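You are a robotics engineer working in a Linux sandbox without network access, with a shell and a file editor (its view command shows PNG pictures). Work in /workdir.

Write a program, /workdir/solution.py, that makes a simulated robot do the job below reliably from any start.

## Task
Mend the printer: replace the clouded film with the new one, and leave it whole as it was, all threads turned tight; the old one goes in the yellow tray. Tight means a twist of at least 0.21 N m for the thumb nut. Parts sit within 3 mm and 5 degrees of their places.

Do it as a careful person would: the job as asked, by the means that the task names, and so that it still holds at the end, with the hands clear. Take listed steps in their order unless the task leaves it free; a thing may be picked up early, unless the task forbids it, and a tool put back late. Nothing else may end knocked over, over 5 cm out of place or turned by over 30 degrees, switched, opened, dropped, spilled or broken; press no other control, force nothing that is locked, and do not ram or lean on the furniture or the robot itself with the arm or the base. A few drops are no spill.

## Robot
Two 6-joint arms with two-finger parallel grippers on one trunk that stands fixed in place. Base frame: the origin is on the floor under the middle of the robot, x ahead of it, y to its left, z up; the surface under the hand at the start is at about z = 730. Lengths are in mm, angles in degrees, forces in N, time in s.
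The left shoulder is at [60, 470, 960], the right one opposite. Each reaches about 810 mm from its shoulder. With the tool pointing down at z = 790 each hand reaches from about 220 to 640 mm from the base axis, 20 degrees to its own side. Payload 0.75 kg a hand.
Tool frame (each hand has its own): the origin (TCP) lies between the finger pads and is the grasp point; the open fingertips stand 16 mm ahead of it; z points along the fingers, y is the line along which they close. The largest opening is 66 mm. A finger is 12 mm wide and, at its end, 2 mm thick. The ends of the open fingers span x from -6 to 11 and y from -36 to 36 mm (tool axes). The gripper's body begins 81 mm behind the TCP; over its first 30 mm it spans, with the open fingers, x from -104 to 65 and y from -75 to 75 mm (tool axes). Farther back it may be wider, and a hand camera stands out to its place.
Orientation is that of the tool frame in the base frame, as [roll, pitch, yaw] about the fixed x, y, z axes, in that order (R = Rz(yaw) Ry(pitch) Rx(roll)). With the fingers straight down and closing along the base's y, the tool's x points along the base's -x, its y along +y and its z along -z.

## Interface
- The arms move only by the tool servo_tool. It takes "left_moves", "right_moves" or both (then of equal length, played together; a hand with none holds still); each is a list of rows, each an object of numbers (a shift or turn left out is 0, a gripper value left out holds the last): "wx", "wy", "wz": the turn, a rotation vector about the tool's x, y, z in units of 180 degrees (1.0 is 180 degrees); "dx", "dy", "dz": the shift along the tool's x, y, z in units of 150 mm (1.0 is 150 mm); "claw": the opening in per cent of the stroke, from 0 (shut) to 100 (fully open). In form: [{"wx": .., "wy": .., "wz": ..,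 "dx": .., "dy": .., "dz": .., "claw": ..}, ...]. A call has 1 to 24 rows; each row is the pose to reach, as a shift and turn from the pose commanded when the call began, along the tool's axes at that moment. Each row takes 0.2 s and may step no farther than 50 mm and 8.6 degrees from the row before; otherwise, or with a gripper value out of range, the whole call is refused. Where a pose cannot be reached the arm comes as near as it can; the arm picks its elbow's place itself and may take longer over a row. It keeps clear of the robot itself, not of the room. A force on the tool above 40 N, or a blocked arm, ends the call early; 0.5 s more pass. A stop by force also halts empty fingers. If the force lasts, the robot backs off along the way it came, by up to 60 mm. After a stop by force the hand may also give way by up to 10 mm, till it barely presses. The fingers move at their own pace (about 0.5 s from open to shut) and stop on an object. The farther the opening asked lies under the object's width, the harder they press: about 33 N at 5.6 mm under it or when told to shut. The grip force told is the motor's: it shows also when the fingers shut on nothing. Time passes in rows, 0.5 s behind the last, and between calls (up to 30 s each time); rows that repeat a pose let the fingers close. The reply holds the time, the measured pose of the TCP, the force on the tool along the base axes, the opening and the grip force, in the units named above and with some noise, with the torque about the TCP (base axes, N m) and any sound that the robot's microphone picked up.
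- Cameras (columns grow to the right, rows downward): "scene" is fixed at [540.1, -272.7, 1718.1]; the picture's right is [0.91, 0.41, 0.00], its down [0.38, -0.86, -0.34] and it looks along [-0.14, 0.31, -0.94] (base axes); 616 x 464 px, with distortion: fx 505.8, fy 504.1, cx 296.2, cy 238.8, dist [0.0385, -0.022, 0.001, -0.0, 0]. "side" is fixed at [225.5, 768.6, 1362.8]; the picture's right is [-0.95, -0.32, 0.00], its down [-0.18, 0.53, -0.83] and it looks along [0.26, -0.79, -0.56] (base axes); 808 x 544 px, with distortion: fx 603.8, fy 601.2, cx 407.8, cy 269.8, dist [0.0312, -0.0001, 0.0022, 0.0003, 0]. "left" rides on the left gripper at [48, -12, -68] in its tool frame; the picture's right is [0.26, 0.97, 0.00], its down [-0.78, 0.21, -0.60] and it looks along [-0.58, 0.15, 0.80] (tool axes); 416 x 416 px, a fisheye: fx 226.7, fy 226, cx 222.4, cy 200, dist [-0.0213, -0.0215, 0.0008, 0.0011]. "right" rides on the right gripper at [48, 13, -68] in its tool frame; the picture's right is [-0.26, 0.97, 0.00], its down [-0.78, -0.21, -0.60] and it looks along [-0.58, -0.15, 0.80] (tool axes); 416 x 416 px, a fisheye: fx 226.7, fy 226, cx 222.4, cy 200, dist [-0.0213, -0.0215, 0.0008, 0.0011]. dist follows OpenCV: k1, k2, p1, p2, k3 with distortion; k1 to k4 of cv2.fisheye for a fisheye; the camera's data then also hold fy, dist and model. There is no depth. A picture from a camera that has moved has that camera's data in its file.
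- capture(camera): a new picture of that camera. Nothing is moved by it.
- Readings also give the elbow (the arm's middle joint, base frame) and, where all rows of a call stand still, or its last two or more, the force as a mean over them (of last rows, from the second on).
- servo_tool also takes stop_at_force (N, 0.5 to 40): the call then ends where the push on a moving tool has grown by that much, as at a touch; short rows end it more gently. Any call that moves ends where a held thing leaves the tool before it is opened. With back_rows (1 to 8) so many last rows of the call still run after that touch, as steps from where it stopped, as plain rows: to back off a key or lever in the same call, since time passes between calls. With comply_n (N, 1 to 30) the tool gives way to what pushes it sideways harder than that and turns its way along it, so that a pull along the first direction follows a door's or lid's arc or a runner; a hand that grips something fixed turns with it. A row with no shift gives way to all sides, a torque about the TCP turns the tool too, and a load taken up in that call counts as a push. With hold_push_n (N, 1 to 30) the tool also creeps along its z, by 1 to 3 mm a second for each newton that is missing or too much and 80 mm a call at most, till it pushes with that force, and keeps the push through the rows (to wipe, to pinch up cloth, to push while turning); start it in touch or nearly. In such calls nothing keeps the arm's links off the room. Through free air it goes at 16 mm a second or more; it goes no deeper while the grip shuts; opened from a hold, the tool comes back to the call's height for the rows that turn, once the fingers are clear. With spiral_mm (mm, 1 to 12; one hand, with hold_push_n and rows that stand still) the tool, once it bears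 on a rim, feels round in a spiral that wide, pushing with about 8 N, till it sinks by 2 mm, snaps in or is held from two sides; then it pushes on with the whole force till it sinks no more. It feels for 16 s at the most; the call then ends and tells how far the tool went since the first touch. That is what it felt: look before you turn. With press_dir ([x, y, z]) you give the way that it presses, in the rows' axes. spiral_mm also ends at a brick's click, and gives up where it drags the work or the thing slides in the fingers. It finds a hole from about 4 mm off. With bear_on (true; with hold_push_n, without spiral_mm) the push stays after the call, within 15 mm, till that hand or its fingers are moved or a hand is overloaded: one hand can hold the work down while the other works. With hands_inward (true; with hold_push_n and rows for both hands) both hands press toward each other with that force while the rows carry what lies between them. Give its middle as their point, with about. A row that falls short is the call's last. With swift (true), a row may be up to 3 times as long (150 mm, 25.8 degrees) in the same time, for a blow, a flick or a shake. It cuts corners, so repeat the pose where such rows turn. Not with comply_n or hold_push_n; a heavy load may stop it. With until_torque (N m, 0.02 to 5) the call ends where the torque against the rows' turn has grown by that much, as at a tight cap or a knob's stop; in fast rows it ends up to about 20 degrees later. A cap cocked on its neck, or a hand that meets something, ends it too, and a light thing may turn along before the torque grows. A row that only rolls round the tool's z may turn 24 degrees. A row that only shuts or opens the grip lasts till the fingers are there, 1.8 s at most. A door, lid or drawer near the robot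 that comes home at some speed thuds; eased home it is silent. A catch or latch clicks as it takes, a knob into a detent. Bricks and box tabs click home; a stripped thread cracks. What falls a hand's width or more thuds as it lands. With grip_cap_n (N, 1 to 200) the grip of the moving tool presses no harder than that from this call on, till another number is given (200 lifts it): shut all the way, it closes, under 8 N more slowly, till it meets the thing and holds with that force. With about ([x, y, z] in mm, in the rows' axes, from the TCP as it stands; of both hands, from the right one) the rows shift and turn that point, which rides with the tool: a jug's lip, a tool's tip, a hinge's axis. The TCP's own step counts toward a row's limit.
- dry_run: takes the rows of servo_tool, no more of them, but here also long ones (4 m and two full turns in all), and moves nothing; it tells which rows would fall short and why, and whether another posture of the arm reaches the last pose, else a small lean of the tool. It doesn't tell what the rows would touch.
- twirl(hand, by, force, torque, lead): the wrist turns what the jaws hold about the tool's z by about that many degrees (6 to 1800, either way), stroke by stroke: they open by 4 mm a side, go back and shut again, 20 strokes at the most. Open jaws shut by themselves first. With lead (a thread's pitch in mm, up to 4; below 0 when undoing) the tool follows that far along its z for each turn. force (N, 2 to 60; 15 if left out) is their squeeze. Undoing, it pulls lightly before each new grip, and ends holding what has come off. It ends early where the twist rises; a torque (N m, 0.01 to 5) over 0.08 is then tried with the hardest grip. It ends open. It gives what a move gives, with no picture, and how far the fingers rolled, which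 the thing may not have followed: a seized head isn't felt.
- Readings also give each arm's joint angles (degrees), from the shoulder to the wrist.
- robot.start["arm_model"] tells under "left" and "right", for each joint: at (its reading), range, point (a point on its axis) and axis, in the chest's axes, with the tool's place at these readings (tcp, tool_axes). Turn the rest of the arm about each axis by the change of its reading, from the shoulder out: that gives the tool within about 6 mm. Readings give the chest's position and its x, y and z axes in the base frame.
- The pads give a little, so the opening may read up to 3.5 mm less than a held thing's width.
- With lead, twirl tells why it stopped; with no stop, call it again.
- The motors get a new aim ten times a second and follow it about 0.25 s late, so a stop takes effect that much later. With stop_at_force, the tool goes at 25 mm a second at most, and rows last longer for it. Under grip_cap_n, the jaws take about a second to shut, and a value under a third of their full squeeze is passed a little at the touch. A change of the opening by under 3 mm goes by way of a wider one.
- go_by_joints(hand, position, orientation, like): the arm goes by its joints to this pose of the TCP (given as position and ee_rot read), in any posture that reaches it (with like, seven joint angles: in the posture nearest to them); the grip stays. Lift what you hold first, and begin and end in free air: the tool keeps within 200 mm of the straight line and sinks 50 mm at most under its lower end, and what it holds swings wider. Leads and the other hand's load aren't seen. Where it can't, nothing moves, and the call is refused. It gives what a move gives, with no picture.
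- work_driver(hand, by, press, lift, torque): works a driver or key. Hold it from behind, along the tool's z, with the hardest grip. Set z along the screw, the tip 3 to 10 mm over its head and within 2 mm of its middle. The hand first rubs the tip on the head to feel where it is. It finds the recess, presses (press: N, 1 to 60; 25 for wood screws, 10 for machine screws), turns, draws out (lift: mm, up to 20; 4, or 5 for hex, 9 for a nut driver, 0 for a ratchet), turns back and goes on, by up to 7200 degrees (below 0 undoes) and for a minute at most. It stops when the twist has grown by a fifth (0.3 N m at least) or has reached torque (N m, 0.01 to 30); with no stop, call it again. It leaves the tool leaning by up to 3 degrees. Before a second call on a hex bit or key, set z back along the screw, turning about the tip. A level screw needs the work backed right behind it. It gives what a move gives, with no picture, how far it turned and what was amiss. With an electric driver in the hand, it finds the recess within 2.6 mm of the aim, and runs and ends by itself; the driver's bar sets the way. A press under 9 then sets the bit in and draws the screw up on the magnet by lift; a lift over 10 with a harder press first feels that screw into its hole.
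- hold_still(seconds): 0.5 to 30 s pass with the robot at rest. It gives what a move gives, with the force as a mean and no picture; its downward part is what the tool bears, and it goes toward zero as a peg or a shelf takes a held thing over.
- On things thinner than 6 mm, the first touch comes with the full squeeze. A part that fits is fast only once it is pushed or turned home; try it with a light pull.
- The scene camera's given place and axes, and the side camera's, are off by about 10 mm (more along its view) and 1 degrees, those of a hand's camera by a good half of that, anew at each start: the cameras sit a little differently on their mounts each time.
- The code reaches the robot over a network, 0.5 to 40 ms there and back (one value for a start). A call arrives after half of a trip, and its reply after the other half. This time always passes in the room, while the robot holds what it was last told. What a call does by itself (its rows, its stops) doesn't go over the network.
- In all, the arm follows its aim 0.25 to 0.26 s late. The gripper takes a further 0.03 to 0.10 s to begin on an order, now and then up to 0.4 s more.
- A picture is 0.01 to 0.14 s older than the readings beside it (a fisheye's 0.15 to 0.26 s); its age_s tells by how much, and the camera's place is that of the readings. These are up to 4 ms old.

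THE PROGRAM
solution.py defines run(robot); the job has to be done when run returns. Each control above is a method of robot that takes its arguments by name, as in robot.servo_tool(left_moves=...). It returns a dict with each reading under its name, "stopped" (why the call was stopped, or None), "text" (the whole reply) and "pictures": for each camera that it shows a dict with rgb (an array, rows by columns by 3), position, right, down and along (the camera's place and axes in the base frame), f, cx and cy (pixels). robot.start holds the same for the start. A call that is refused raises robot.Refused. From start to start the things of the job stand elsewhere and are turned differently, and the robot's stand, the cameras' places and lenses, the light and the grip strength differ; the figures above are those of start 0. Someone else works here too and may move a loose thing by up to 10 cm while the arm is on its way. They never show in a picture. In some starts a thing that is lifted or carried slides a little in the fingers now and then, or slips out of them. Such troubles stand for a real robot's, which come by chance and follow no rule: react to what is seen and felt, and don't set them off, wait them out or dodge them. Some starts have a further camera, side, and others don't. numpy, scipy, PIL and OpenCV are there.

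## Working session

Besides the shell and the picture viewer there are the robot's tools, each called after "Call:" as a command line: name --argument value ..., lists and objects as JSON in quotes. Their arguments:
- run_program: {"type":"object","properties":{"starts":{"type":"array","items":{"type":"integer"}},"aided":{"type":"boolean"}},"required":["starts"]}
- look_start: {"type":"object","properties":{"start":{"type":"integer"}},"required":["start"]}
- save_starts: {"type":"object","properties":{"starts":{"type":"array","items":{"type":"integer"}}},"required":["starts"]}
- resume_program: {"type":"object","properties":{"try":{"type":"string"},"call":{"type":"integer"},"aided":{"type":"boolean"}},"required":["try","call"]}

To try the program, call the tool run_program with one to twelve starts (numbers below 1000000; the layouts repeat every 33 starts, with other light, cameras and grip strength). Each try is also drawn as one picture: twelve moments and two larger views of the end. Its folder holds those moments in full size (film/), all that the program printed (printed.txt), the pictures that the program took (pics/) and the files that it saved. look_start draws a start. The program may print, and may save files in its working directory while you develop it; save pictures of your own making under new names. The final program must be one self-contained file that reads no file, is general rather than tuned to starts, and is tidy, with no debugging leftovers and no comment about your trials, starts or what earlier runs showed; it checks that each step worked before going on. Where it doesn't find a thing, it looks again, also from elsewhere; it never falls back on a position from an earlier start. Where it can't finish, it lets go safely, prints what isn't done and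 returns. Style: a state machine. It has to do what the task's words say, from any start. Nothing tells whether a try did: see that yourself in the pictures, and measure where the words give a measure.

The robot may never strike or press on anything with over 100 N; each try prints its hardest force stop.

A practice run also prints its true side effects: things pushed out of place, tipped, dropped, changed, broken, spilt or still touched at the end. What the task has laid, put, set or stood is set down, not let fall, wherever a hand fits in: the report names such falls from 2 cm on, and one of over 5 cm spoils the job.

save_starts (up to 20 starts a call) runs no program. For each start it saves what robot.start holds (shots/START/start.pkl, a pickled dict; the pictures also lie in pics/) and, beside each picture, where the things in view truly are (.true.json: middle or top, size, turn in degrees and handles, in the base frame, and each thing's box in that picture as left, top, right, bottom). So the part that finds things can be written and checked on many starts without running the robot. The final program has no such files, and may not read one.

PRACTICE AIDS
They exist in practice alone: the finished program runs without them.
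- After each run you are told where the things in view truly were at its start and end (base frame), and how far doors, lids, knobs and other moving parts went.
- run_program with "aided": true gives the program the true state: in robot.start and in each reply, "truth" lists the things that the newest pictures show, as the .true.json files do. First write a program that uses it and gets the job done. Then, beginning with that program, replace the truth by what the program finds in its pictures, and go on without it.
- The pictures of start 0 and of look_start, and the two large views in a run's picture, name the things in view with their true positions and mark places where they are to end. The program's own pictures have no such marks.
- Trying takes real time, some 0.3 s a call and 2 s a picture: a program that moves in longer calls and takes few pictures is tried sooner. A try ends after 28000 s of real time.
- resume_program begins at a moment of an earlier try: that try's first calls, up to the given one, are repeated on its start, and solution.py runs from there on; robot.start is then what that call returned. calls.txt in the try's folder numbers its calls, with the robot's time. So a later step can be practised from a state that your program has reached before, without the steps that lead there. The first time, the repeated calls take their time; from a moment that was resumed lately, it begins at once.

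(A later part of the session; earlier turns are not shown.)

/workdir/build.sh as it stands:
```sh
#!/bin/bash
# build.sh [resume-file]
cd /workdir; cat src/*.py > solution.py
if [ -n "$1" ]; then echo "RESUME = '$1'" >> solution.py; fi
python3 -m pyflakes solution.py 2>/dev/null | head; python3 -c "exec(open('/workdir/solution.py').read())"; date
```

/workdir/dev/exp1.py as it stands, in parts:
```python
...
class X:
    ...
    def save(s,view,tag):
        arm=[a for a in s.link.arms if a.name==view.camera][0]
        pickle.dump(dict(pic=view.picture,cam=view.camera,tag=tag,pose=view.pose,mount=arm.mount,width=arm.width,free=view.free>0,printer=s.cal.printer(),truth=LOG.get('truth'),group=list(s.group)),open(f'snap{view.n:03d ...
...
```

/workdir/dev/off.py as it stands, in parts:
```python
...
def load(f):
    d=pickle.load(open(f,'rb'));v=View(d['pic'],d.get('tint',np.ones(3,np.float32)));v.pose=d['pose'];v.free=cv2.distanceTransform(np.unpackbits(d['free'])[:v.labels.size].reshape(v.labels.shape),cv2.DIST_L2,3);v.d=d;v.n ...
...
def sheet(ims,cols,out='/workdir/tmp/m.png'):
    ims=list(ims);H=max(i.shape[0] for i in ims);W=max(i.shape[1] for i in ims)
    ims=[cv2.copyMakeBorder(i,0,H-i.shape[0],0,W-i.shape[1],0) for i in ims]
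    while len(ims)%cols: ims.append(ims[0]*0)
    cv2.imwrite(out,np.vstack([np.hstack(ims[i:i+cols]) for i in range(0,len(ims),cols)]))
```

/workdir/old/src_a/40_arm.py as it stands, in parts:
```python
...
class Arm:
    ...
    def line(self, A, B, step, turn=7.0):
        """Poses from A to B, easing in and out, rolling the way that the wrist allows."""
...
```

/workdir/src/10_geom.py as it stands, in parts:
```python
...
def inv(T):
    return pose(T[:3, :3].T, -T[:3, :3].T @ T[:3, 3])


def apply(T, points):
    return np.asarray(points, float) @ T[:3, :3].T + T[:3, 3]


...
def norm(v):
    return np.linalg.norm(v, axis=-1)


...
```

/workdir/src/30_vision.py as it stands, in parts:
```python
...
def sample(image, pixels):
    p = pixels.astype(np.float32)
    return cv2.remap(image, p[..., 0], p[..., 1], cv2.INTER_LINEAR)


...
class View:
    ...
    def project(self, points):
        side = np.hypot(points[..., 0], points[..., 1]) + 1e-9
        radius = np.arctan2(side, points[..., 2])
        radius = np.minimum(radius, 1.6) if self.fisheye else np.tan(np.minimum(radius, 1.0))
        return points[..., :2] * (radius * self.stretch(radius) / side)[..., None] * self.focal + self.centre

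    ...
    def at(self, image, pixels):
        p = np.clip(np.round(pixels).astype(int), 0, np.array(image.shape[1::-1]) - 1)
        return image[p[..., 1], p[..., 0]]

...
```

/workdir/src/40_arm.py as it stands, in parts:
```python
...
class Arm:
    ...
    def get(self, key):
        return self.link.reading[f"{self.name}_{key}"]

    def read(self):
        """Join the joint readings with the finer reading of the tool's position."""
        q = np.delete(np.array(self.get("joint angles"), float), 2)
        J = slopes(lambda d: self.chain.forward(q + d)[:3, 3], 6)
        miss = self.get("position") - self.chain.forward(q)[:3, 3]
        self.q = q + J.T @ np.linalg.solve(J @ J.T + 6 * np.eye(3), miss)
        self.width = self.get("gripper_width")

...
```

View /workdir/tmp/m.png

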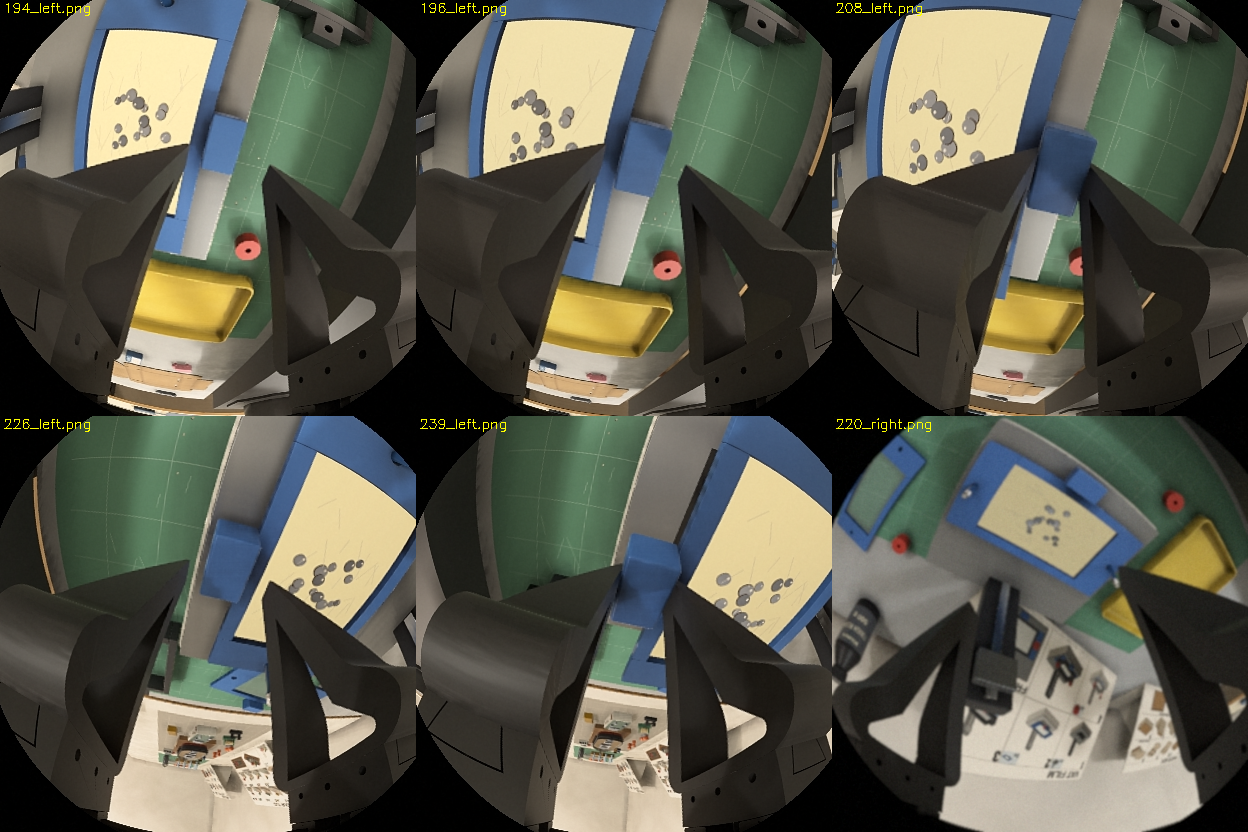

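```bash
cd /workdir && ./build.sh && echo "STOP_AFTER=0; STOP_AT=('mount',); ANYWAY=True" >> solution.py
```

```text
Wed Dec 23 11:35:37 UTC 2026
```

Call:
run_program --starts '[701,702]' --aided true

```text
start 701: the program ran to its end; ended at 309 s after 196 calls; force stops 0; side effects: vat film is still touched; picture: runs/041_start701/film.png
truly, at the start (base frame, mm): new film middle [387.0, -224.0, 740.0], turned 73.0 degrees; vat frame middle [433.0, 25.0, 809.0], turned -90.0 degrees; thumb nut middle [433.0, 111.0, 832.0], turned -90.0 degrees; thumb nut middle [433.0, -61.0, 832.0], turned -90.0 degrees; clouded film middle [423.0, 25.0, 800.0], turned -90.0 degrees; yellow tray top [405.0, 275.0, 734.0], turned -90.0 degrees; small printer middle [455.0, 25.0, 837.0], turned -90.0 degrees; yellow tray middle [405.0, 275.0, 742.0], turned -90.0 degrees; vat film leaflet middle [708.0, 288.0, 863.0], turned -92.0 degrees
truly, at the end (base frame, mm): new film middle [387.0, -224.0, 776.0], turned 73.0 degrees; vat frame middle [542.0, -211.0, 743.0], turned -90.0 degrees; thumb nut middle [283.0, 101.0, 740.0], turned 0.0 degrees; thumb nut middle [309.0, -88.0, 740.0], turned 29.0 degrees; clouded film middle [407.0, 277.0, 744.0], turned 0.0 degrees; yellow tray top [405.0, 275.0, 734.0], turned -90.0 degrees; small printer middle [455.0, 25.0, 837.0], turned -90.0 degrees; deckhouse middle [460.0, -548.0, 747.0], turned -95.0 degrees; ballast block middle [380.0, -575.0, 739.0], turned -82.0 degrees; magnet tin middle [455.0, 560.0, 738.0], turned -98.0 degrees; printed van middle [335.0, 565.0, 739.0], turned 10.0 degrees; sealed resin bottle middle [790.0, -200.0, 822.0], turned -98.0 degrees; towing winch middle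 [550.0, -585.0, 744.0], turned -80.0 degrees; brown parts box right side middle [383.0, 666.0, 731.0], turned to 0.0 degrees (shut 90.0, open 0.0); brown parts box right back ear middle [467.0, 666.0, 731.0], turned to 0.0 degrees (shut 90.0, open 0.0); brown parts box right front ear middle [297.0, 666.0, 731.0], turned to -0.0 degrees (shut 90.0, open 0.0)
truly, parts that move: brown parts box right side turns from 90 (shut) to 0 (open) degrees: 0 at the start, 0 to 0 on the way, 0 at the end; brown parts box right back ear turns from 90 (shut) to 0 (open) degrees: 0 at the start, 0 to 0 on the way, 0 at the end; brown parts box right front ear turns from 90 (shut) to 0 (open) degrees: -0 at the start, -0 to -0 on the way, -0 at the end; brown parts box right lid wing turns from 90 (shut) to 0 (open) degrees: 0 at the start, 0 to 0 on the way, 0 at the end

start 702: the program ran to its end; ended at 329 s after 199 calls; force stops 0; side effects: vat film is still touched; picture: runs/041_start702/film.png
truly, at the start (base frame, mm): new film middle [473.0, -336.0, 740.0], turned -20.0 degrees; vat frame middle [383.0, -75.0, 809.0], turned -90.0 degrees; thumb nut middle [383.0, 11.0, 832.0], turned -90.0 degrees; thumb nut middle [383.0, -161.0, 832.0], turned -90.0 degrees; clouded film middle [373.0, -75.0, 800.0], turned -90.0 degrees; yellow tray top [355.0, 175.0, 734.0], turned -90.0 degrees; small printer middle [405.0, -75.0, 837.0], turned -90.0 degrees; yellow tray middle [355.0, 175.0, 742.0], turned -90.0 degrees; vat film leaflet middle [666.0, 99.0, 863.0], turned -106.0 degrees; sealed resin bottle middle [740.0, -300.0, 822.0], turned -98.0 degrees; towing bollard middle [495.0, -605.0, 743.0], turned -98.0 degrees
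truly, at the end (base frame, mm): new film middle [474.0, -336.0, 773.0], turned -20.0 degrees; vat frame middle [259.0, -284.0, 743.0], turned 89.0 degrees; thumb nut middle [265.0, 41.0, 740.0], turned -90.0 degrees; thumb nut middle [528.0, -237.0, 740.0], turned 1.0 degrees; clouded film middle [361.0, 170.0, 744.0], turned -180.0 degrees; yellow tray top [355.0, 175.0, 734.0], turned -90.0 degrees; towing bollard middle [495.0, -605.0, 743.0], turned -98.0 degrees; deckhouse middle [410.0, -648.0, 747.0], turned -95.0 degrees; sealed resin bottle middle [740.0, -300.0, 822.0], turned -98.0 degrees; small printer middle [405.0, -75.0, 837.0], turned -90.0 degrees; towing winch middle [500.0, -685.0, 744.0], turned -80.0 degrees; ballast block middle [330.0, -675.0, 739.0], turned -82.0 degrees; magnet tin middle [405.0, 460.0, 738.0], turned -98.0 degrees; brown parts box right back ear middle [417.0, 566.0, 731.0], turned to 0.0 degrees (shut 90.0, open 0.0); brown parts box right side middle [333.0, 566.0, 731.0], turned to 0.0 degrees (shut 90.0, open 0.0); printed van middle [285.0, 465.0, 739.0], turned 10.0 degrees
truly, parts that move: brown parts box right back ear turns from 90 (shut) to 0 (open) degrees: 0 at the start, 0 to 0 on the way, 0 at the end; brown parts box right side turns from 90 (shut) to 0 (open) degrees: 0 at the start, 0 to 0 on the way, 0 at the end; brown parts box right lid wing turns from 90 (shut) to 0 (open) degrees: 0 at the start, 0 to 0 on the way, 0 at the end; brown parts box right front ear turns from 90 (shut) to 0 (open) degrees: -0 at the start, -0 to -0 on the way, -0 at the end; brown parts box back wall turns from 90 (shut) to 0 (open) degrees: -0 at the start, -0 to -0 on the way, -0 at the end; brown parts box lid turns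 from 90 (shut) to 0 (open) degrees: -0 at the start, -0 to -0 on the way, -0 at the end
```

```bash
cd /workdir && for s in 701 702; do grep -A32 "STATE pick frame\|STATE pick clouded" runs/041_start$s/log.txt | grep "STATE\|slide\|plan\|grip\|measure\|settled" | cut -c1-170; done; cat dev/lifts.py; sed -n 128,160p runs/040_start701/calls.txt | tr '\n' ';'; sed -n 160,182p runs/040_start702/calls.txt | tr '\n' ';'
```

```text
[126 211s] STATE pick frame cpu 19
[126 211s]   plan frame right yaw 90 lean 0 NoneType [ 537.  -210.   729.1] 0 tilts 0 0 tool 0
[131 221s]    settled 0 [ 0.52  0.61 -0.23  0.32 -0.1   0.01]
[132 222s]   grip 8.4 33.3
[133 223s]    slide 6.0 lag -0.1 [0.14 0.69] [-0.14  0.11  0.03] [5.1, 8.0, -8.1]
[134 225s]    slide 12.0 lag 5.0 [-1.42 -0.99] [-0.14  0.23  0.  ] [20.5, 30.9, -7.1]
[135 226s]    slide 18.0 lag 3.1 [-0.89 -0.9 ] [-0.54  0.13  0.24] [1.8, 3.3, -10.8]
[136 227s]    slide 24.0 lag 5.3 [0.12 0.06] [ 0.17  0.24 -0.06] [7.5, 12.1, -7.3]
[137 229s]    slide 30.0 lag 4.4 [ 0.37 -0.4 ] [-0.42  0.06 -0.05] [0.0, -2.3, -10.4]
[138 230s]    slide 36.0 lag 5.3 [0.41 0.15] [-0.   -0.22 -0.02] [14.5, 20.9, -6.5]
[139 232s]    slide 42.0 lag 3.6 [0.37 0.18] [-0.17  0.    0.04] [-1.0, 0.6, -10.8]
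[140 233s]    slide 48.0 lag 5.0 [0.46 0.28] [ 0.17 -0.23  0.03] [20.9, 28.9, -3.7]
[141 235s]    slide 54.0 lag 4.6 [-0.69 -1.45] [-0.25  0.06  0.03] [-1.0, -0.8, -11.2]
[142 235s]   measure frame q 0.98 237 [ 0.22 -0.08 -0.27  0.17  0.49  0.12] err [-6.2  0.7 -1.5] 0 tilt 1
[142 235s] STATE set_down frame cpu 20
[144 241s]   measure frame q 0.99 261 [ 0.04  0.    0.    0.01  0.02 -0.05] err [-5.4  1.6  0.1] 0 tilt 0
[146 243s]    slide -4.5 lag 0.2 [0.48 0.44] [ 0.13 -0.22  0.02] [3.3, 1.9, 3.1]
[147 244s]    slide -9.0 lag 0.3 [-0.53 -0.08] [-0.02  0.05  0.02] [-13.6, -8.0, 6.1]
[148 244s]    slide -13.5 lag 3.4 [0.22 0.32] [ 0.   -0.18  0.13] [-15.6, -8.5, 9.4]
[149 246s]    slide -18.0 lag 7.4 [1.59 0.93] [ 0.06 -0.44  0.01] [-14.7, -7.9, 14.8]
[153 250s] STATE decide frame cpu 21
[154 250s] STATE pick clouded film cpu 22
[154 250s]   plan clouded film left yaw -90 lean 0 Thing [15.  0.  4.] 0 tilts 0 0 tool 0
[162 263s]    settled 2 [ 0.15 -0.5   0.66 -0.1   0.02 -0.25]
[163 264s]   grip 19.1 33.3
[164 266s]    slide 6.0 lag 0.4 [0.46 0.26] [ 0.1  -0.16 -0.08] [4.9, -6.9, -8.2]
[165 267s]    slide 12.0 lag -0.5 [ 0.05 -0.08] [-0.18 -0.13 -0.  ] [0.2, -1.5, -7.8]
[166 268s]    slide 18.0 lag -1.2 [-0.38 -0.86] [-0.25  0.06  0.05] [10.8, -15.3, -6.8]
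[167 269s]    slide 24.0 lag 0.5 [-0.87  0.73] [ 0.09  0.07 -0.03] [3.4, -4.9, -9.4]
[168 270s]    slide 30.0 lag 0.6 [-0.3   1.02] [ 0.39  0.19 -0.12] [-1.8, 1.3, -8.1]
[169 272s]    slide 36.0 lag 0.9 [ 0.12 -0.28] [0.15 0.15 0.01] [1.2, -1.1, -8.8]
[170 273s]    slide 42.0 lag 1.3 [ 0.26 -0.45] [-0.18  0.02  0.06] [9.4, -14.3, -6.8]
[171 274s]    slide 48.0 lag -0.9 [ 0.89 -0.5 ] [-0.3  -0.29 -0.  ] [11.6, -14.2, -5.9]
[172 276s]    slide 54.0 lag 1.7 [-0.87  2.01] [0.4  0.19 0.09] [1.2, 0.4, -10.4]
[173 276s]   measure clouded film q 0.86 252 [ 0.06  0.29  0.46 -0.35  0.19  0.11] err [-7.2  2.7 -0.8] -0 tilt 0
[173 276s] STATE set_down clouded film cpu 23
[175 281s]   measure clouded film q 0.96 310 [ 0.23  0.14 -0.12 -0.19  0.08 -0.05] err [-4.8  1.3 -1.9] -0 tilt 0
[176 282s]    settled 1 [-1.16  0.19  0.93  0.07 -0.1   0.16]
[178 285s]    slide -4.8 lag -0.6 [-1.37  0.78] [ 0.28  0.42 -0.01] [-6.9, 3.7, 4.1]
[179 285s]    slide -9.6 lag -0.1 [-0.86  0.19] [-0.1   0.08  0.06] [2.2, -1.9, 5.3]
[180 286s]    slide -14.4 lag -0.1 [-0.57  0.4 ] [ 0.14  0.05 -0.12] [-9.7, 6.4, 5.0]
[181 287s]    slide -19.2 lag 4.2 [ 0.71 -0.46] [-0.1  -0.16  0.01] [-10.8, 6.4, 13.3]
[182 288s]    slide -24.0 lag 9.1 [ 2.52 -1.91] [-0.49 -0.61 -0.01] [-7.8, 6.2, 23.4]
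[186 292s] STATE decide clouded film cpu 24
[130 226s] STATE pick frame cpu 17
[130 226s]   plan frame right yaw 90 lean 0 NoneType [ 258.   -285.    729.92] 180 tilts 0 0 tool 0
[135 236s]    settled 0 [ 0.09  0.36 -0.19 -0.23 -0.06 -0.14]
[136 236s]   grip 8.5 33.2
[137 238s]    slide 6.0 lag 4.3 [-1.05 -1.06] [-0.33  0.26  0.12] [2.5, 2.6, -11.0]
[138 239s]    slide 12.0 lag 3.6 [-0.86 -0.65] [-0.34  0.37  0.04] [0.1, 0.7, -10.7]
[139 241s]    slide 18.0 lag 2.5 [0.53 0.12] [-0.12 -0.02 -0.06] [1.3, 3.8, -9.6]
[140 242s]    slide 24.0 lag 2.6 [-0.88  0.42] [ 0.25  0.14 -0.05] [12.2, 15.6, -7.3]
[141 244s]    slide 30.0 lag 4.1 [ 0.49 -0.76] [-0.46 -0.08  0.12] [-0.3, -1.1, -11.3]
[142 245s]    slide 36.0 lag 4.6 [-0.54 -1.11] [-0.22  0.15  0.17] [5.7, 7.8, -9.6]
[143 247s]    slide 42.0 lag 3.8 [ 0.15 -0.03] [-0.18  0.12 -0.12] [0.5, -1.0, -11.9]
[144 248s]    slide 48.0 lag 5.2 [0.2  1.12] [ 0.35 -0.06 -0.21] [5.0, 5.4, -10.7]
[145 250s]    slide 54.0 lag 4.3 [0.32 0.27] [ 0.13 -0.01  0.01] [0.2, 1.0, -11.3]
[146 250s]   measure frame q 0.97 198 [ 0.13  0.12 -0.58  0.08  0.19 -0.02] err [ 1.9  0.2 -0.7] -0 tilt 0
[146 250s] STATE set_down frame cpu 19
[149 258s]   measure frame q 0.79 181 [-0.06 -0.09  0.47 -0.15 -0.02 -0.1 ] err [ 1.4  0.6 -0.7] -0 tilt 1
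[151 262s]    slide -4.6 lag -3.0 [-0.9  -0.64] [-0.22  0.23  0.01] [-4.3, -2.8, 4.8]
[152 262s]    slide -9.1 lag -1.7 [-0.    0.28] [ 0.11 -0.01  0.  ] [-1.9, -1.8, 4.4]
[153 263s]    slide -13.7 lag 0.7 [0.44 0.16] [ 0.17 -0.09 -0.07] [-5.8, -3.6, 18.0]
[154 264s]    slide -18.3 lag 5.3 [2.44 1.94] [ 0.21 -0.36 -0.12] [-9.0, -9.5, 25.3]
[158 268s] STATE decide frame cpu 21
[159 268s] STATE pick clouded film cpu 23
[159 268s]   plan clouded film left yaw 90 lean -10 Thing [-15.   0.   4.] 180 tilts 0 0 tool 10
[165 280s]    settled 0 [-0.7  -0.07 -0.85 -0.16  0.14  0.07]
[166 282s]   grip 19.0 33.1
[167 283s]    slide 6.0 lag -0.5 [-0.27  0.4 ] [-0.17 -0.07  0.07] [3.8, -7.8, -7.8]
[168 284s]    slide 12.0 lag 2.8 [0.08 0.75] [ 0.08 -0.13 -0.05] [1.1, -2.5, 2.0]
[169 286s]    slide 18.0 lag 2.4 [-0.29  0.4 ] [ 0.32  0.26 -0.02] [-1.0, 2.9, -10.8]
[170 287s]    slide 24.0 lag 1.5 [-0.45  0.2 ] [ 0.2   0.22 -0.1 ] [-0.6, 1.0, -9.0]
[171 288s]    slide 30.0 lag 1.8 [-0.36  0.27] [ 0.14  0.1  -0.08] [-2.6, 3.8, -9.9]
[172 290s]    slide 36.0 lag -0.3 [ 0.16 -0.65] [-0.06  0.01 -0.16] [-3.4, 6.3, -8.7]
[173 291s]    slide 42.0 lag -0.4 [0.03 0.95] [-0.06 -0.04  0.21] [1.1, -0.2, -8.4]
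[174 292s]    slide 48.0 lag 2.8 [ 0.42 -0.05] [ 0.26  0.03 -0.05] [-15.4, 28.4, -2.9]
[175 294s]    slide 54.0 lag 0.1 [-0.22 -0.41] [-0.    0.15 -0.01] [13.1, -20.9, -3.2]
[176 294s]   measure clouded film q 0.95 273 [-0.75  0.33 -0.68  0.11  0.42 -0.18] err [ 3.  -0.  -1.5] -0 tilt 0
[176 294s] STATE set_down clouded film cpu 24
[178 299s]   measure clouded film q 0.95 282 [ 0.03 -0.14 -1.8   0.15  0.33  0.32] err [3.7 0.  0. ] -1 tilt 1
[180 301s]    settled 2 [-0.53 -0.13 -1.31  0.07 -0.44 -0.1 ]
[182 303s]    slide -4.8 lag 0.2 [ 0.52 -0.42] [-0.09 -0.11  0.05] [-1.9, 0.9, 5.7]
[183 304s]    slide -9.6 lag -1.1 [ 0.02 -0.86] [-0.23 -0.03  0.04] [2.9, -1.3, 5.3]
[184 305s]    slide -14.4 lag 2.4 [-0.23  0.08] [0.01 0.01 0.11] [-8.1, 6.7, 12.0]
[185 306s]    slide -19.2 lag 7.3 [ 0.78 -1.09] [-0.3  -0.19  0.09] [-11.9, 10.1, 18.1]
[189 310s] STATE decide clouded film cpu 24
import re,glob,sys
for b in sys.argv[1:]:
  for f in sorted(glob.glob(f'/workdir/runs/{b}*/log.txt')):
    t=open(f).read();out=[]
    for seg in t.split('STATE ')[1:]:
        if seg.startswith('pick frame') and 'slide' in seg:
            p=re.search(r'plan frame (\w+) yaw (-?\d+) lean (-?\d+)',seg)
            l=re.findall(r'slide (\S+) lag (\S+) \[(.*?)\]',seg)
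            out.append(f"{p[1][0]}{p[2]} L{p[3]} "+' '.join(x[1] for x in l))
    if out: print(f.split('/')[-2],' | '.join(out))
128 213.8 s servo_tool;129 213.8 s capture;130 214.0 s capture;131 219.2 s servo_tool;132 219.3 s capture;133 221.5 s servo_tool;134 221.5 s capture;135 223.4 s servo_tool;136 224.3 s servo_tool;137 225.7 s servo_tool;138 227.2 s servo_tool;139 227.9 s servo_tool;140 227.9 s capture;141 229.0 s servo_tool;142 230.3 s servo_tool;143 231.1 s servo_tool;144 232.3 s servo_tool;145 233.6 s servo_tool;146 234.4 s go_by_joints;147 234.4 s capture;148 239.5 s servo_tool;149 239.5 s capture;150 243.5 s servo_tool;151 243.5 s capture;152 244.2 s capture;153 249.1 s servo_tool;154 252.4 s servo_tool;155 252.5 s capture;156 254.7 s servo_tool;157 254.8 s capture;158 256.6 s servo_tool;159 257.6 s servo_tool;160 258.9 s servo_tool;160 271.8 s servo_tool;161 275.8 s servo_tool;162 275.8 s capture;163 277.8 s servo_tool;164 277.8 s capture;165 279.6 s servo_tool;166 280.3 s servo_tool;167 281.1 s servo_tool;168 281.8 s servo_tool;169 282.8 s servo_tool;170 284.1 s servo_tool;171 285.4 s servo_tool;172 286.8 s servo_tool;173 288.4 s servo_tool;174 289.2 s servo_tool;175 289.2 s capture;176 290.2 s servo_tool;177 291.5 s servo_tool;178 292.9 s servo_tool;179 293.6 s servo_tool;180 294.6 s servo_tool;181 296.1 s servo_tool;182 296.9 s go_by_joints;
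```

```bash
cd /workdir && cat dev/off.py | head -20; cat > dev/phantom.py <<'EOF'
exec(open('/workdir/dev/off.py').read())
import re
def raws(p):
    out={}
    with open(p,'rb') as f:
        while True:
            try: r=pickle.load(f)
            except EOFError: return out
            out[r[0]]=r
rows=[]
for d in sorted(sum([glob.glob(f'/workdir/runs/{b}*') for b in sys.argv[1:]],[])):
    try: R=raws(d+'/raw.pkl'); M={m[0]:m for m in pickle.load(open(d+'/moves.pkl','rb'))}
    except Exception as e: continue
    log=open(d+'/log.txt').read()
    st=[(int(a),b) for a,b in re.findall(r'\[(\d+) \d+s\] STATE (.*) cpu',log)]
    sl={int(a):float(b) for a,b in re.findall(r'\[(\d+) \d+s\]    slide (\S+)',log)}
    for n,m in M.items():
        if n not in R: continue
        F=np.array(R[n][3][m[1]+'_contact_force'])
        s=[b for a,b in st if a<n][-1]
        rows.append((norm(F),d.split('/')[-1],n,s,sl.get(n),m[1],m[5][2],m[6][1:3],(m[4]-m[3])[1:3],(m[5]-m[3])[1:3],F))
rows.sort(key=lambda r:-r[0])
for r in rows[:45]: print('%.0f'%r[0],*r[1:6],'elbow %.0f'%r[6],*r[7:])
up=[r for r in rows if r[4] and r[4]>0]
for lo in range(35,100,5):
    f=[r[0] for r in up if lo<=r[6]<lo+5]
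    if f: print(lo,len(f),np.percentile(f,[50,90,99,100]))
EOF
export OMP_NUM_THREADS=1; python3 dev/phantom.py 029 03 041
```

```text
import glob
for f in sorted(glob.glob('/workdir/src/*.py')): exec(compile(open(f).read(),f,'exec'))
def load(f):
    d=pickle.load(open(f,'rb'));v=View(d['pic'],d.get('tint',np.ones(3,np.float32)));v.pose=d['pose'];v.free=cv2.distanceTransform(np.unpackbits(d['free'])[:v.labels.size].reshape(v.labels.shape),cv2.DIST_L2,3);v.d=d;v.n=0;return v
def draw(v,bodies,S=3,crop=None,alledges=False):
    im=cv2.resize((255*(np.clip(v.image,0,255)/255)**0.75).astype(np.uint8)[...,::-1],None,fx=S,fy=S,interpolation=cv2.INTER_CUBIC)
    cs,_=cv2.findContours(cv2.resize((v.free>0).astype(np.uint8),None,fx=S,fy=S,interpolation=0),cv2.RETR_LIST,cv2.CHAIN_APPROX_NONE);cv2.drawContours(im,cs,-1,(120,60,120),1)
    for sh,T in bodies:
        if alledges:
            p=(apply(T,sh.edges)[:,:1]*np.linspace(0,1,40)[:,None]+apply(T,sh.edges)[:,1:]*np.linspace(1,0,40)[:,None]).reshape(-1,3)
            d=cast(bodies,p/norm(p)[:,None])[0];px=v.project(p[d>norm(p)-0.5])
        else: px=visible_edges(v,sh,T,bodies)[1]
        for x,y in px: cv2.circle(im,(int((x+.5)*S),int((y+.5)*S)),1,(0,255,255),-1)
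    if crop: x,y,r=[int(c*S) for c in crop];im=cv2.copyMakeBorder(im,r,r,r,r,0)[y:y+2*r,x:x+2*r]
    return im
def sheet(ims,cols,out='/workdir/tmp/m.png'):
    ims=list(ims);H=max(i.shape[0] for i in ims);W=max(i.shape[1] for i in ims)
    ims=[cv2.copyMakeBorder(i,0,H-i.shape[0],0,W-i.shape[1],0) for i in ims]
    while len(ims)%cols: ims.append(ims[0]*0)
    cv2.imwrite(out,np.vstack([np.hstack(ims[i:i+cols]) for i in range(0,len(ims),cols)]))
39 030_start201 172 set_down frame -18.4 right elbow 137 [1. 0.] [1.34 0.  ] [-0.    0.06] [-1.1 -5.4 38.9]
38 039_start219 349 mount frame None right elbow 44 [-1.  1.] [-0.45  0.19] [-0.24  0.47] [23.  30.  -3.2]
38 041_start701 134 pick frame 12.0 right elbow 50 [-1.  1.] [-1.    0.79] [-0.67  1.13] [20.5 30.9 -7.1]
38 039_start220 350 mount frame None left elbow 46 [-1.  1.] [-0.68  1.69] [-0.5  1.5] [ 25.1 -27.8  -3.5]
37 039_start219 356 lower_on_studs frame -9.8 right elbow 46 [-1.  1.] [-0.19  0.67] [-0.31  1.06] [22.2 29.3 -3.2]
37 035_start602 140 pick frame 12.0 right elbow 50 [-1.  1.] [-0.89  0.3 ] [-0.78  1.08] [20.8 29.5 -6.1]
37 039_start220 180 set_down frame -23.1 right elbow 123 [ 1. -1.] [ 1.64 -0.06] [ 0.04 -0.03] [-13.3 -14.1  31. ]
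37 032_start211 161 pick clouded film 43.2 left elbow 44 [-1. -1.] [-0.83 -0.68] [-1.14 -0.54] [ 19.4 -30.7  -3.7]
36 029_start606 157 set_down frame -18.6 right elbow 131 [ 1. -1.] [ 1.43 -0.08] [ 0.06 -0.03] [-13.5 -12.7  31.3]
36 039_start219 348 mount frame None right elbow 44 [-1.  1.] [-0.53  0.64] [-0.08  0.45] [22.5 28.4 -2.2]
36 041_start701 140 pick frame 48.0 right elbow 47 [-1.  1.] [-1.28  0.61] [-0.63  0.33] [20.9 28.9 -3.7]
36 032_start208 185 unscrew left thumb nut 8.0 left elbow 46 [-1.  1.] [-0.59  0.7 ] [-0.68  0.59] [ 20.  -29.4  -3.2]
35 035_start602 144 pick frame 36.0 right elbow 47 [-1. -1.] [-0.92 -0.73] [-0.77 -0.95] [20.7 28.4 -3.4]
35 039_start219 347 mount frame None right elbow 43 [-1.  1.] [-0.41  2.82] [0.12 2.19] [21.3 28.1 -1.7]
35 031_start205 899 set_down frame -24.3 left elbow 122 [ 1. -1.] [ 1.68 -0.12] [ 0.05 -0.01] [-11.1  16.7  29. ]
35 038_start208 458 calibrate_arm right thumb nut None left elbow 38 [ 1. -1.] [ 1.71 -4.63] [ 1.77 -4.81] [-26.2  22.6  -5.9]
35 039_start219 143 pick frame 18.0 right elbow 47 [-1.  1.] [-1.17  0.16] [-0.7   0.01] [21.2 27.3 -5.7]
35 029_start603 351 mount left thumb nut None left elbow 48 [-1.  1.] [-0.41  3.67] [-0.8  4.1] [ 21.  -27.9  -1. ]
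35 029_start607 169 pick clouded film 54.0 left elbow 43 [-1.  1.] [-0.91  0.16] [-0.78  0.08] [ 19.  -28.8  -5.1]
35 029_start601 338 lower_on_studs right thumb nut -9.6 right elbow 50 [ 1. -1.] [ 0.61 -0.45] [ 0.37 -0.51] [-24.8 -24.2   3.3]
35 030_start203 272 mount new film None right elbow 41 [-1.  1.] [-2.51  7.72] [-2.41  7.88] [18.1 29.4 -1.8]
35 032_start205 222 recover frame None right elbow 54 [0. 0.] [0. 0.] [ 0.12 -0.26] [-18.2 -28.5  -7. ]
34 039_start219 345 mount frame None right elbow 41 [ 1. -1.] [ 34.48 -83.91] [ 34.76 -83.51] [-20.7 -27.1  -4.7]
34 032_start211 152 pick clouded film None left elbow 44 [ 1. -1.] [ 90.42 -89.69] [ 90.43 -89.7 ] [-18.1  29.1  -0.5]
34 039_start219 358 lower_on_studs frame -19.7 right elbow 46 [-1.  1.] [-0.39  0.67] [0.07 0.03] [20.7 27.  -3.9]
34 031_start207 62 unscrew left thumb nut None left elbow 51 [-1.  1.] [-0.21  0.72] [-0.09  0.59] [ 20.2 -27.5  -2.5]
34 029_start604 25 calibrate_arm None left elbow 39 [ 1. -1.] [ 3.97 -9.68] [ 3.66 -9.01] [-25.7  22.   -4.4]
34 032_start211 145 set_down frame -18.6 right elbow 132 [ 1. -1.] [ 1.24 -0.06] [ 0.23 -0.44] [-11.2  -7.   31. ]
34 031_start207 52 unscrew left thumb nut None left elbow 51 [-1.  1.] [-0.15  0.57] [-0.1  0.2] [ 19.3 -27.5  -1.3]
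34 039_start213 198 pick clouded film None left elbow 50 [-1.  0.] [-0.18  0.  ] [-0.15  0.03] [ 16.3 -29.2  -2.6]
33 030_start199 25 calibrate_arm None left elbow 47 [-1.  1.] [-4.13  5.69] [-4.36  5.9 ] [ 24.2 -23.1   1.3]
33 039_start220 473 screw_on left thumb nut None left elbow 48 [-1.  1.] [-2.16  2.84] [-2.67  3.31] [ 18.  -28.2  -1. ]
33 039_start220 518 tighten left thumb nut None left elbow 47 [ 0. -1.] [ 0.   -0.07] [ 0.14 -0.28] [-17.8  26.8  -9.2]
33 029_start610 511 tighten left thumb nut None left elbow 52 [-1.  1.] [-2.05  3.97] [-2.2   4.29] [ 17.2 -28.5  -3. ]
33 032_start208 104 unscrew left thumb nut None left elbow 46 [ 1. -1.] [  7.26 -14.14] [  7.15 -14.42] [-16.9  28.7   2.6]
33 039_start220 458 mount left thumb nut None left elbow 42 [ 1. -1.] [ 12.72 -42.54] [ 12.44 -41.71] [-19.4  27.   -3.1]
33 029_start607 23 calibrate_arm None left elbow 39 [ 1. -1.] [13.73 -9.54] [ 13.99 -10.28] [-13.5  30.3  -3.8]
33 039_start220 462 mount left thumb nut None left elbow 43 [ 1. -1.] [ 0.97 -1.22] [ 0.87 -0.81] [-18.3  27.8  -2.5]
33 031_start208 103 unscrew left thumb nut None left elbow 46 [ 1. -1.] [  6.61 -12.88] [  6.67 -13.22] [-17.4  28.3   2.1]
33 032_start208 156 unscrew left thumb nut None left elbow 46 [ 1. -1.] [  7.12 -13.84] [  7.27 -14.43] [-17.9  27.9   2.2]
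33 032_start210 174 set_down frame -18.7 right elbow 130 [1. 0.] [1.28 0.  ] [0.02 0.01] [-8.5 -6.5 31.4]
33 029_start607 151 set_down frame -18.7 right elbow 133 [ 1. -1.] [ 1.25 -0.11] [ 0.11 -0.11] [-13.3  -6.1  29.7]
33 032_start210 528 screw_on left thumb nut None left elbow 54 [-1.  1.] [-0.35  0.11] [-0.61  0.17] [ 22.1 -24.5  -1.5]
33 029_start604 272 pick clouded film None left elbow 42 [ 1. -1.] [ 91.47 -92.3 ] [ 91.08 -91.51] [-20.5  25.8  -1. ]
33 031_start208 374 lower_on_studs frame -19.7 right elbow 57 [-1.  1.] [-0.24  0.6 ] [0.05 0.83] [25.6 20.3 -4.1]
40 59 [10.56 25.4  35.56 36.5 ]
45 99 [11.23 29.65 36.63 37.76]
50 133 [10.56 21.15 28.49 32.12]
55 119 [11.26 22.71 31.59 31.98]
60 107 [11.39 20.59 27.67 31.84]
65 75 [ 9.96 14.59 22.6  23.72]
70 81 [10.77 13.96 20.63 24.88]
75 48 [11.32 13.27 16.37 17.78]
80 38 [ 9.29 11.09 16.97 19.11]
85 61 [11.35 14.65 21.42 21.9 ]
90 38 [10.53 12.34 15.57 15.7 ]
95 1 [11.6 11.6 11.6 11.6]
```

```bash
cd /workdir && ls runs/041_start702/snap* | sed 's/.*snap//;s/.pkl//' | tr '\n' ' '; ls runs/039_start216/snap* | sed 's/.*snap//;s/.pkl//' | tr '\n' ' '; python3 - <<'EOF'
from PIL import Image
a=Image.open('runs/040_start702/pics/000_side.png').convert('RGB');b=Image.open('runs/040_start702/pics/484_scene.png').convert('RGB');c=Image.open('runs/040_start702/film/11_651s.png').convert('RGB')
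print(c.size)
W=Image.new('RGB',(1400,1100))
W.paste(a.point(lambda v:int(255*(v/255)**0.6)),(0,0))
W.paste(b.crop((300,100,560,250)).resize((1040,600),Image.BICUBIC).point(lambda v:int(255*(v/255)**0.6)),(0,544))
d=Image.open('runs/040_start702/pics/468_right.png').convert('RGB');W.paste(d.resize((540,540)).point(lambda v:int(255*(v/255)**0.6)),(820,0))
W.save('tmp/m.png')
EOF
```

```text
0015 0017 0019 0022 0024 0026 0028 0030 0032 0036 0040 0045 0049 0054 0058 0068 0070 0079 0080 0083 0085 0089 0093 0097 0101 0105 0111 0118 0120 0129 0130 0132 0134 0146 0149 0158 0159 0162 0164 0176 0178 0189 0190 0193 0195 0199 0015 0017 0019 0022 0024 0026 0028 0030 0032 0036 0040 0044 0048 0054 0058 0062 0069 0071 0080 0081 0084 0086 0094 0099 0103 0110 0115 0120 0127 0129 0138 0139 0141 0143 0156 0164 0166 0168 0169 0171 0173 0185 0187 0196 0197 0200 0202 0214 0222 0224 0226 0227 0232 0237 0242 0247 0252 0257 0262 (640, 400)
```

View /workdir/tmp/m.png

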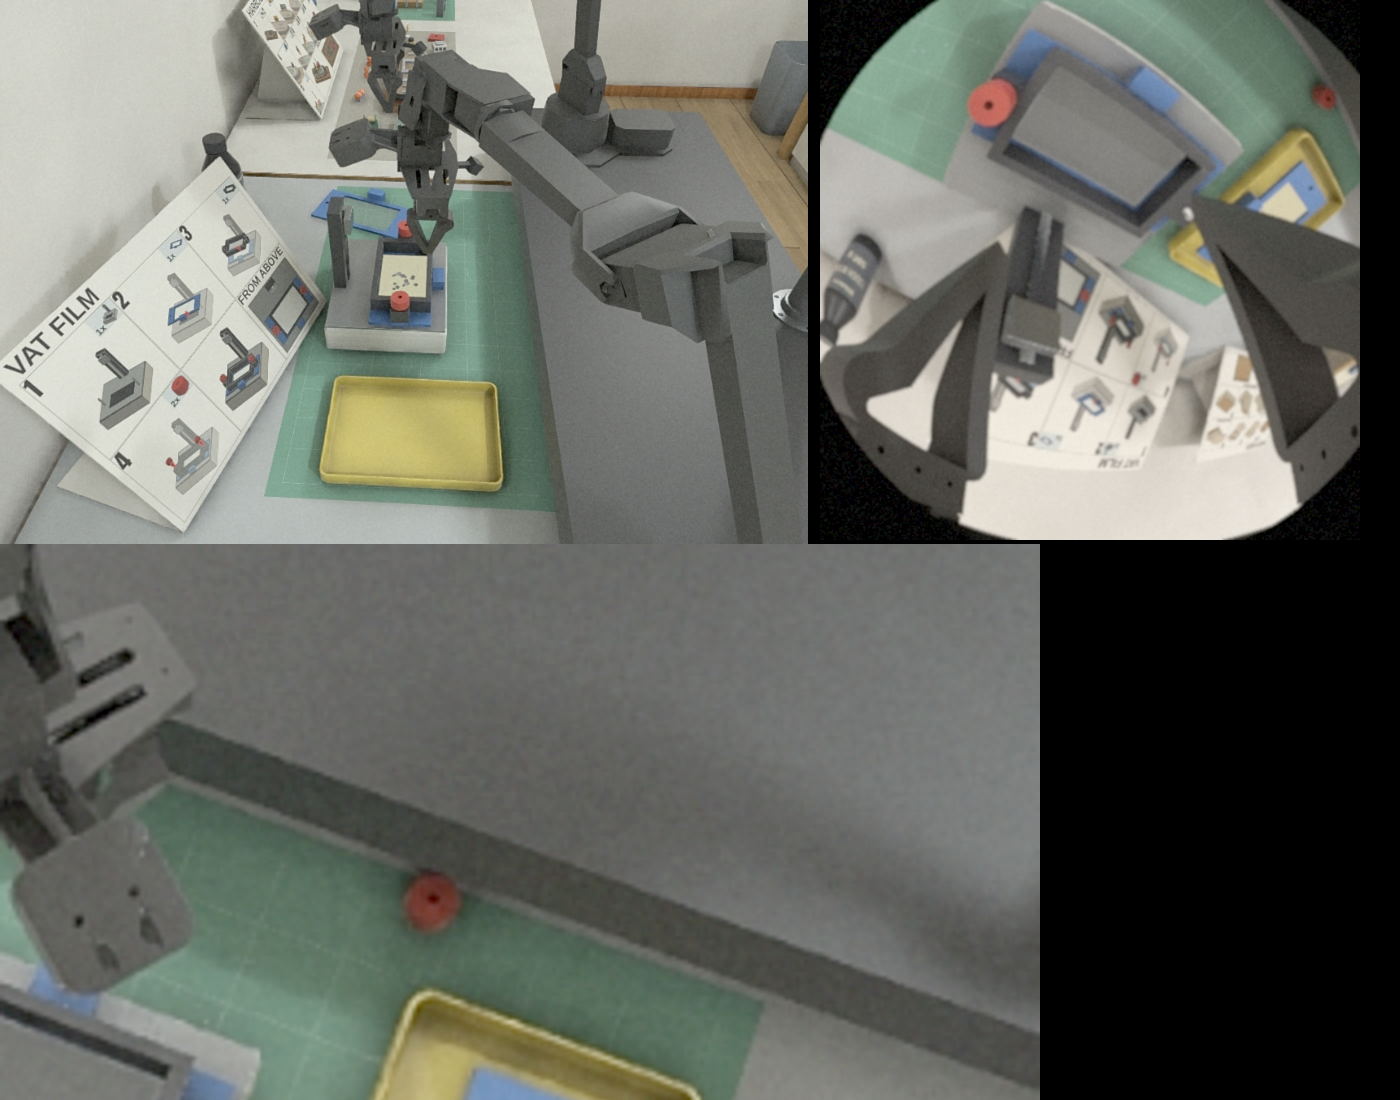

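```bash
cd /workdir && cat > dev/plat.py <<'EOF'
exec(open('/workdir/dev/off.py').read())
# strongest edges along x for lines parallel to y at given z, over all snaps
for run in sys.argv[1:]:
    xs=np.arange(130,200,1.);zs=np.arange(720,860,2.);S=np.zeros((len(zs),len(xs)));N=S*0+1e-6;Ss=S*0;Ns=N+0
    for f in sorted(glob.glob(f'/workdir/runs/{run}/snap*'))[7:]:
        v=load(f)
        g=np.log(v.image.mean(2)+8);g=np.hypot(cv2.Sobel(g,-1,1,0),cv2.Sobel(g,-1,0,1))
        P=np.stack(np.meshgrid(zs,xs,np.arange(-250,250,12.),indexing='ij'),-1)[...,[1,2,0]]
        p=apply(inv(v.pose),P);px=v.project(p);ok=(v.at(v.free,px)>3)&(p[...,2]>0)
        val=np.minimum(sample(g,px.reshape(-1,px.shape[2],2)).reshape(ok.shape),0.5)
        if v.fisheye: S+=(val*ok).sum(2);N+=ok.sum(2)
        else: Ss+=(val*ok).sum(2);Ns+=ok.sum(2)
    A=S/N;B=Ss/Ns
    ims=globals().setdefault('IMS',[])
    for M in (A,B,A*B):
        im=cv2.applyColorMap(cv2.resize(np.uint8(255*(M-M.min())/np.ptp(M))[::-1],None,fx=3,fy=6,interpolation=0),cv2.COLORMAP_JET)
        for x in (150,160,170,180): cv2.line(im,(int((x-130+.5)*3),0),(int((x-130+.5)*3),420),(255,255,255),1)
        for z in (730,780,830): cv2.line(im,(0,int((858-z+1)*3)),(210,int((858-z+1)*3)),(255,255,255),1)
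        ims.append(im)
sheet(IMS,6)
EOF
export OMP_NUM_THREADS=1; python3 dev/plat.py 041_start702 041_start701 039_start216 039_start213
```

```text
(no output)
```

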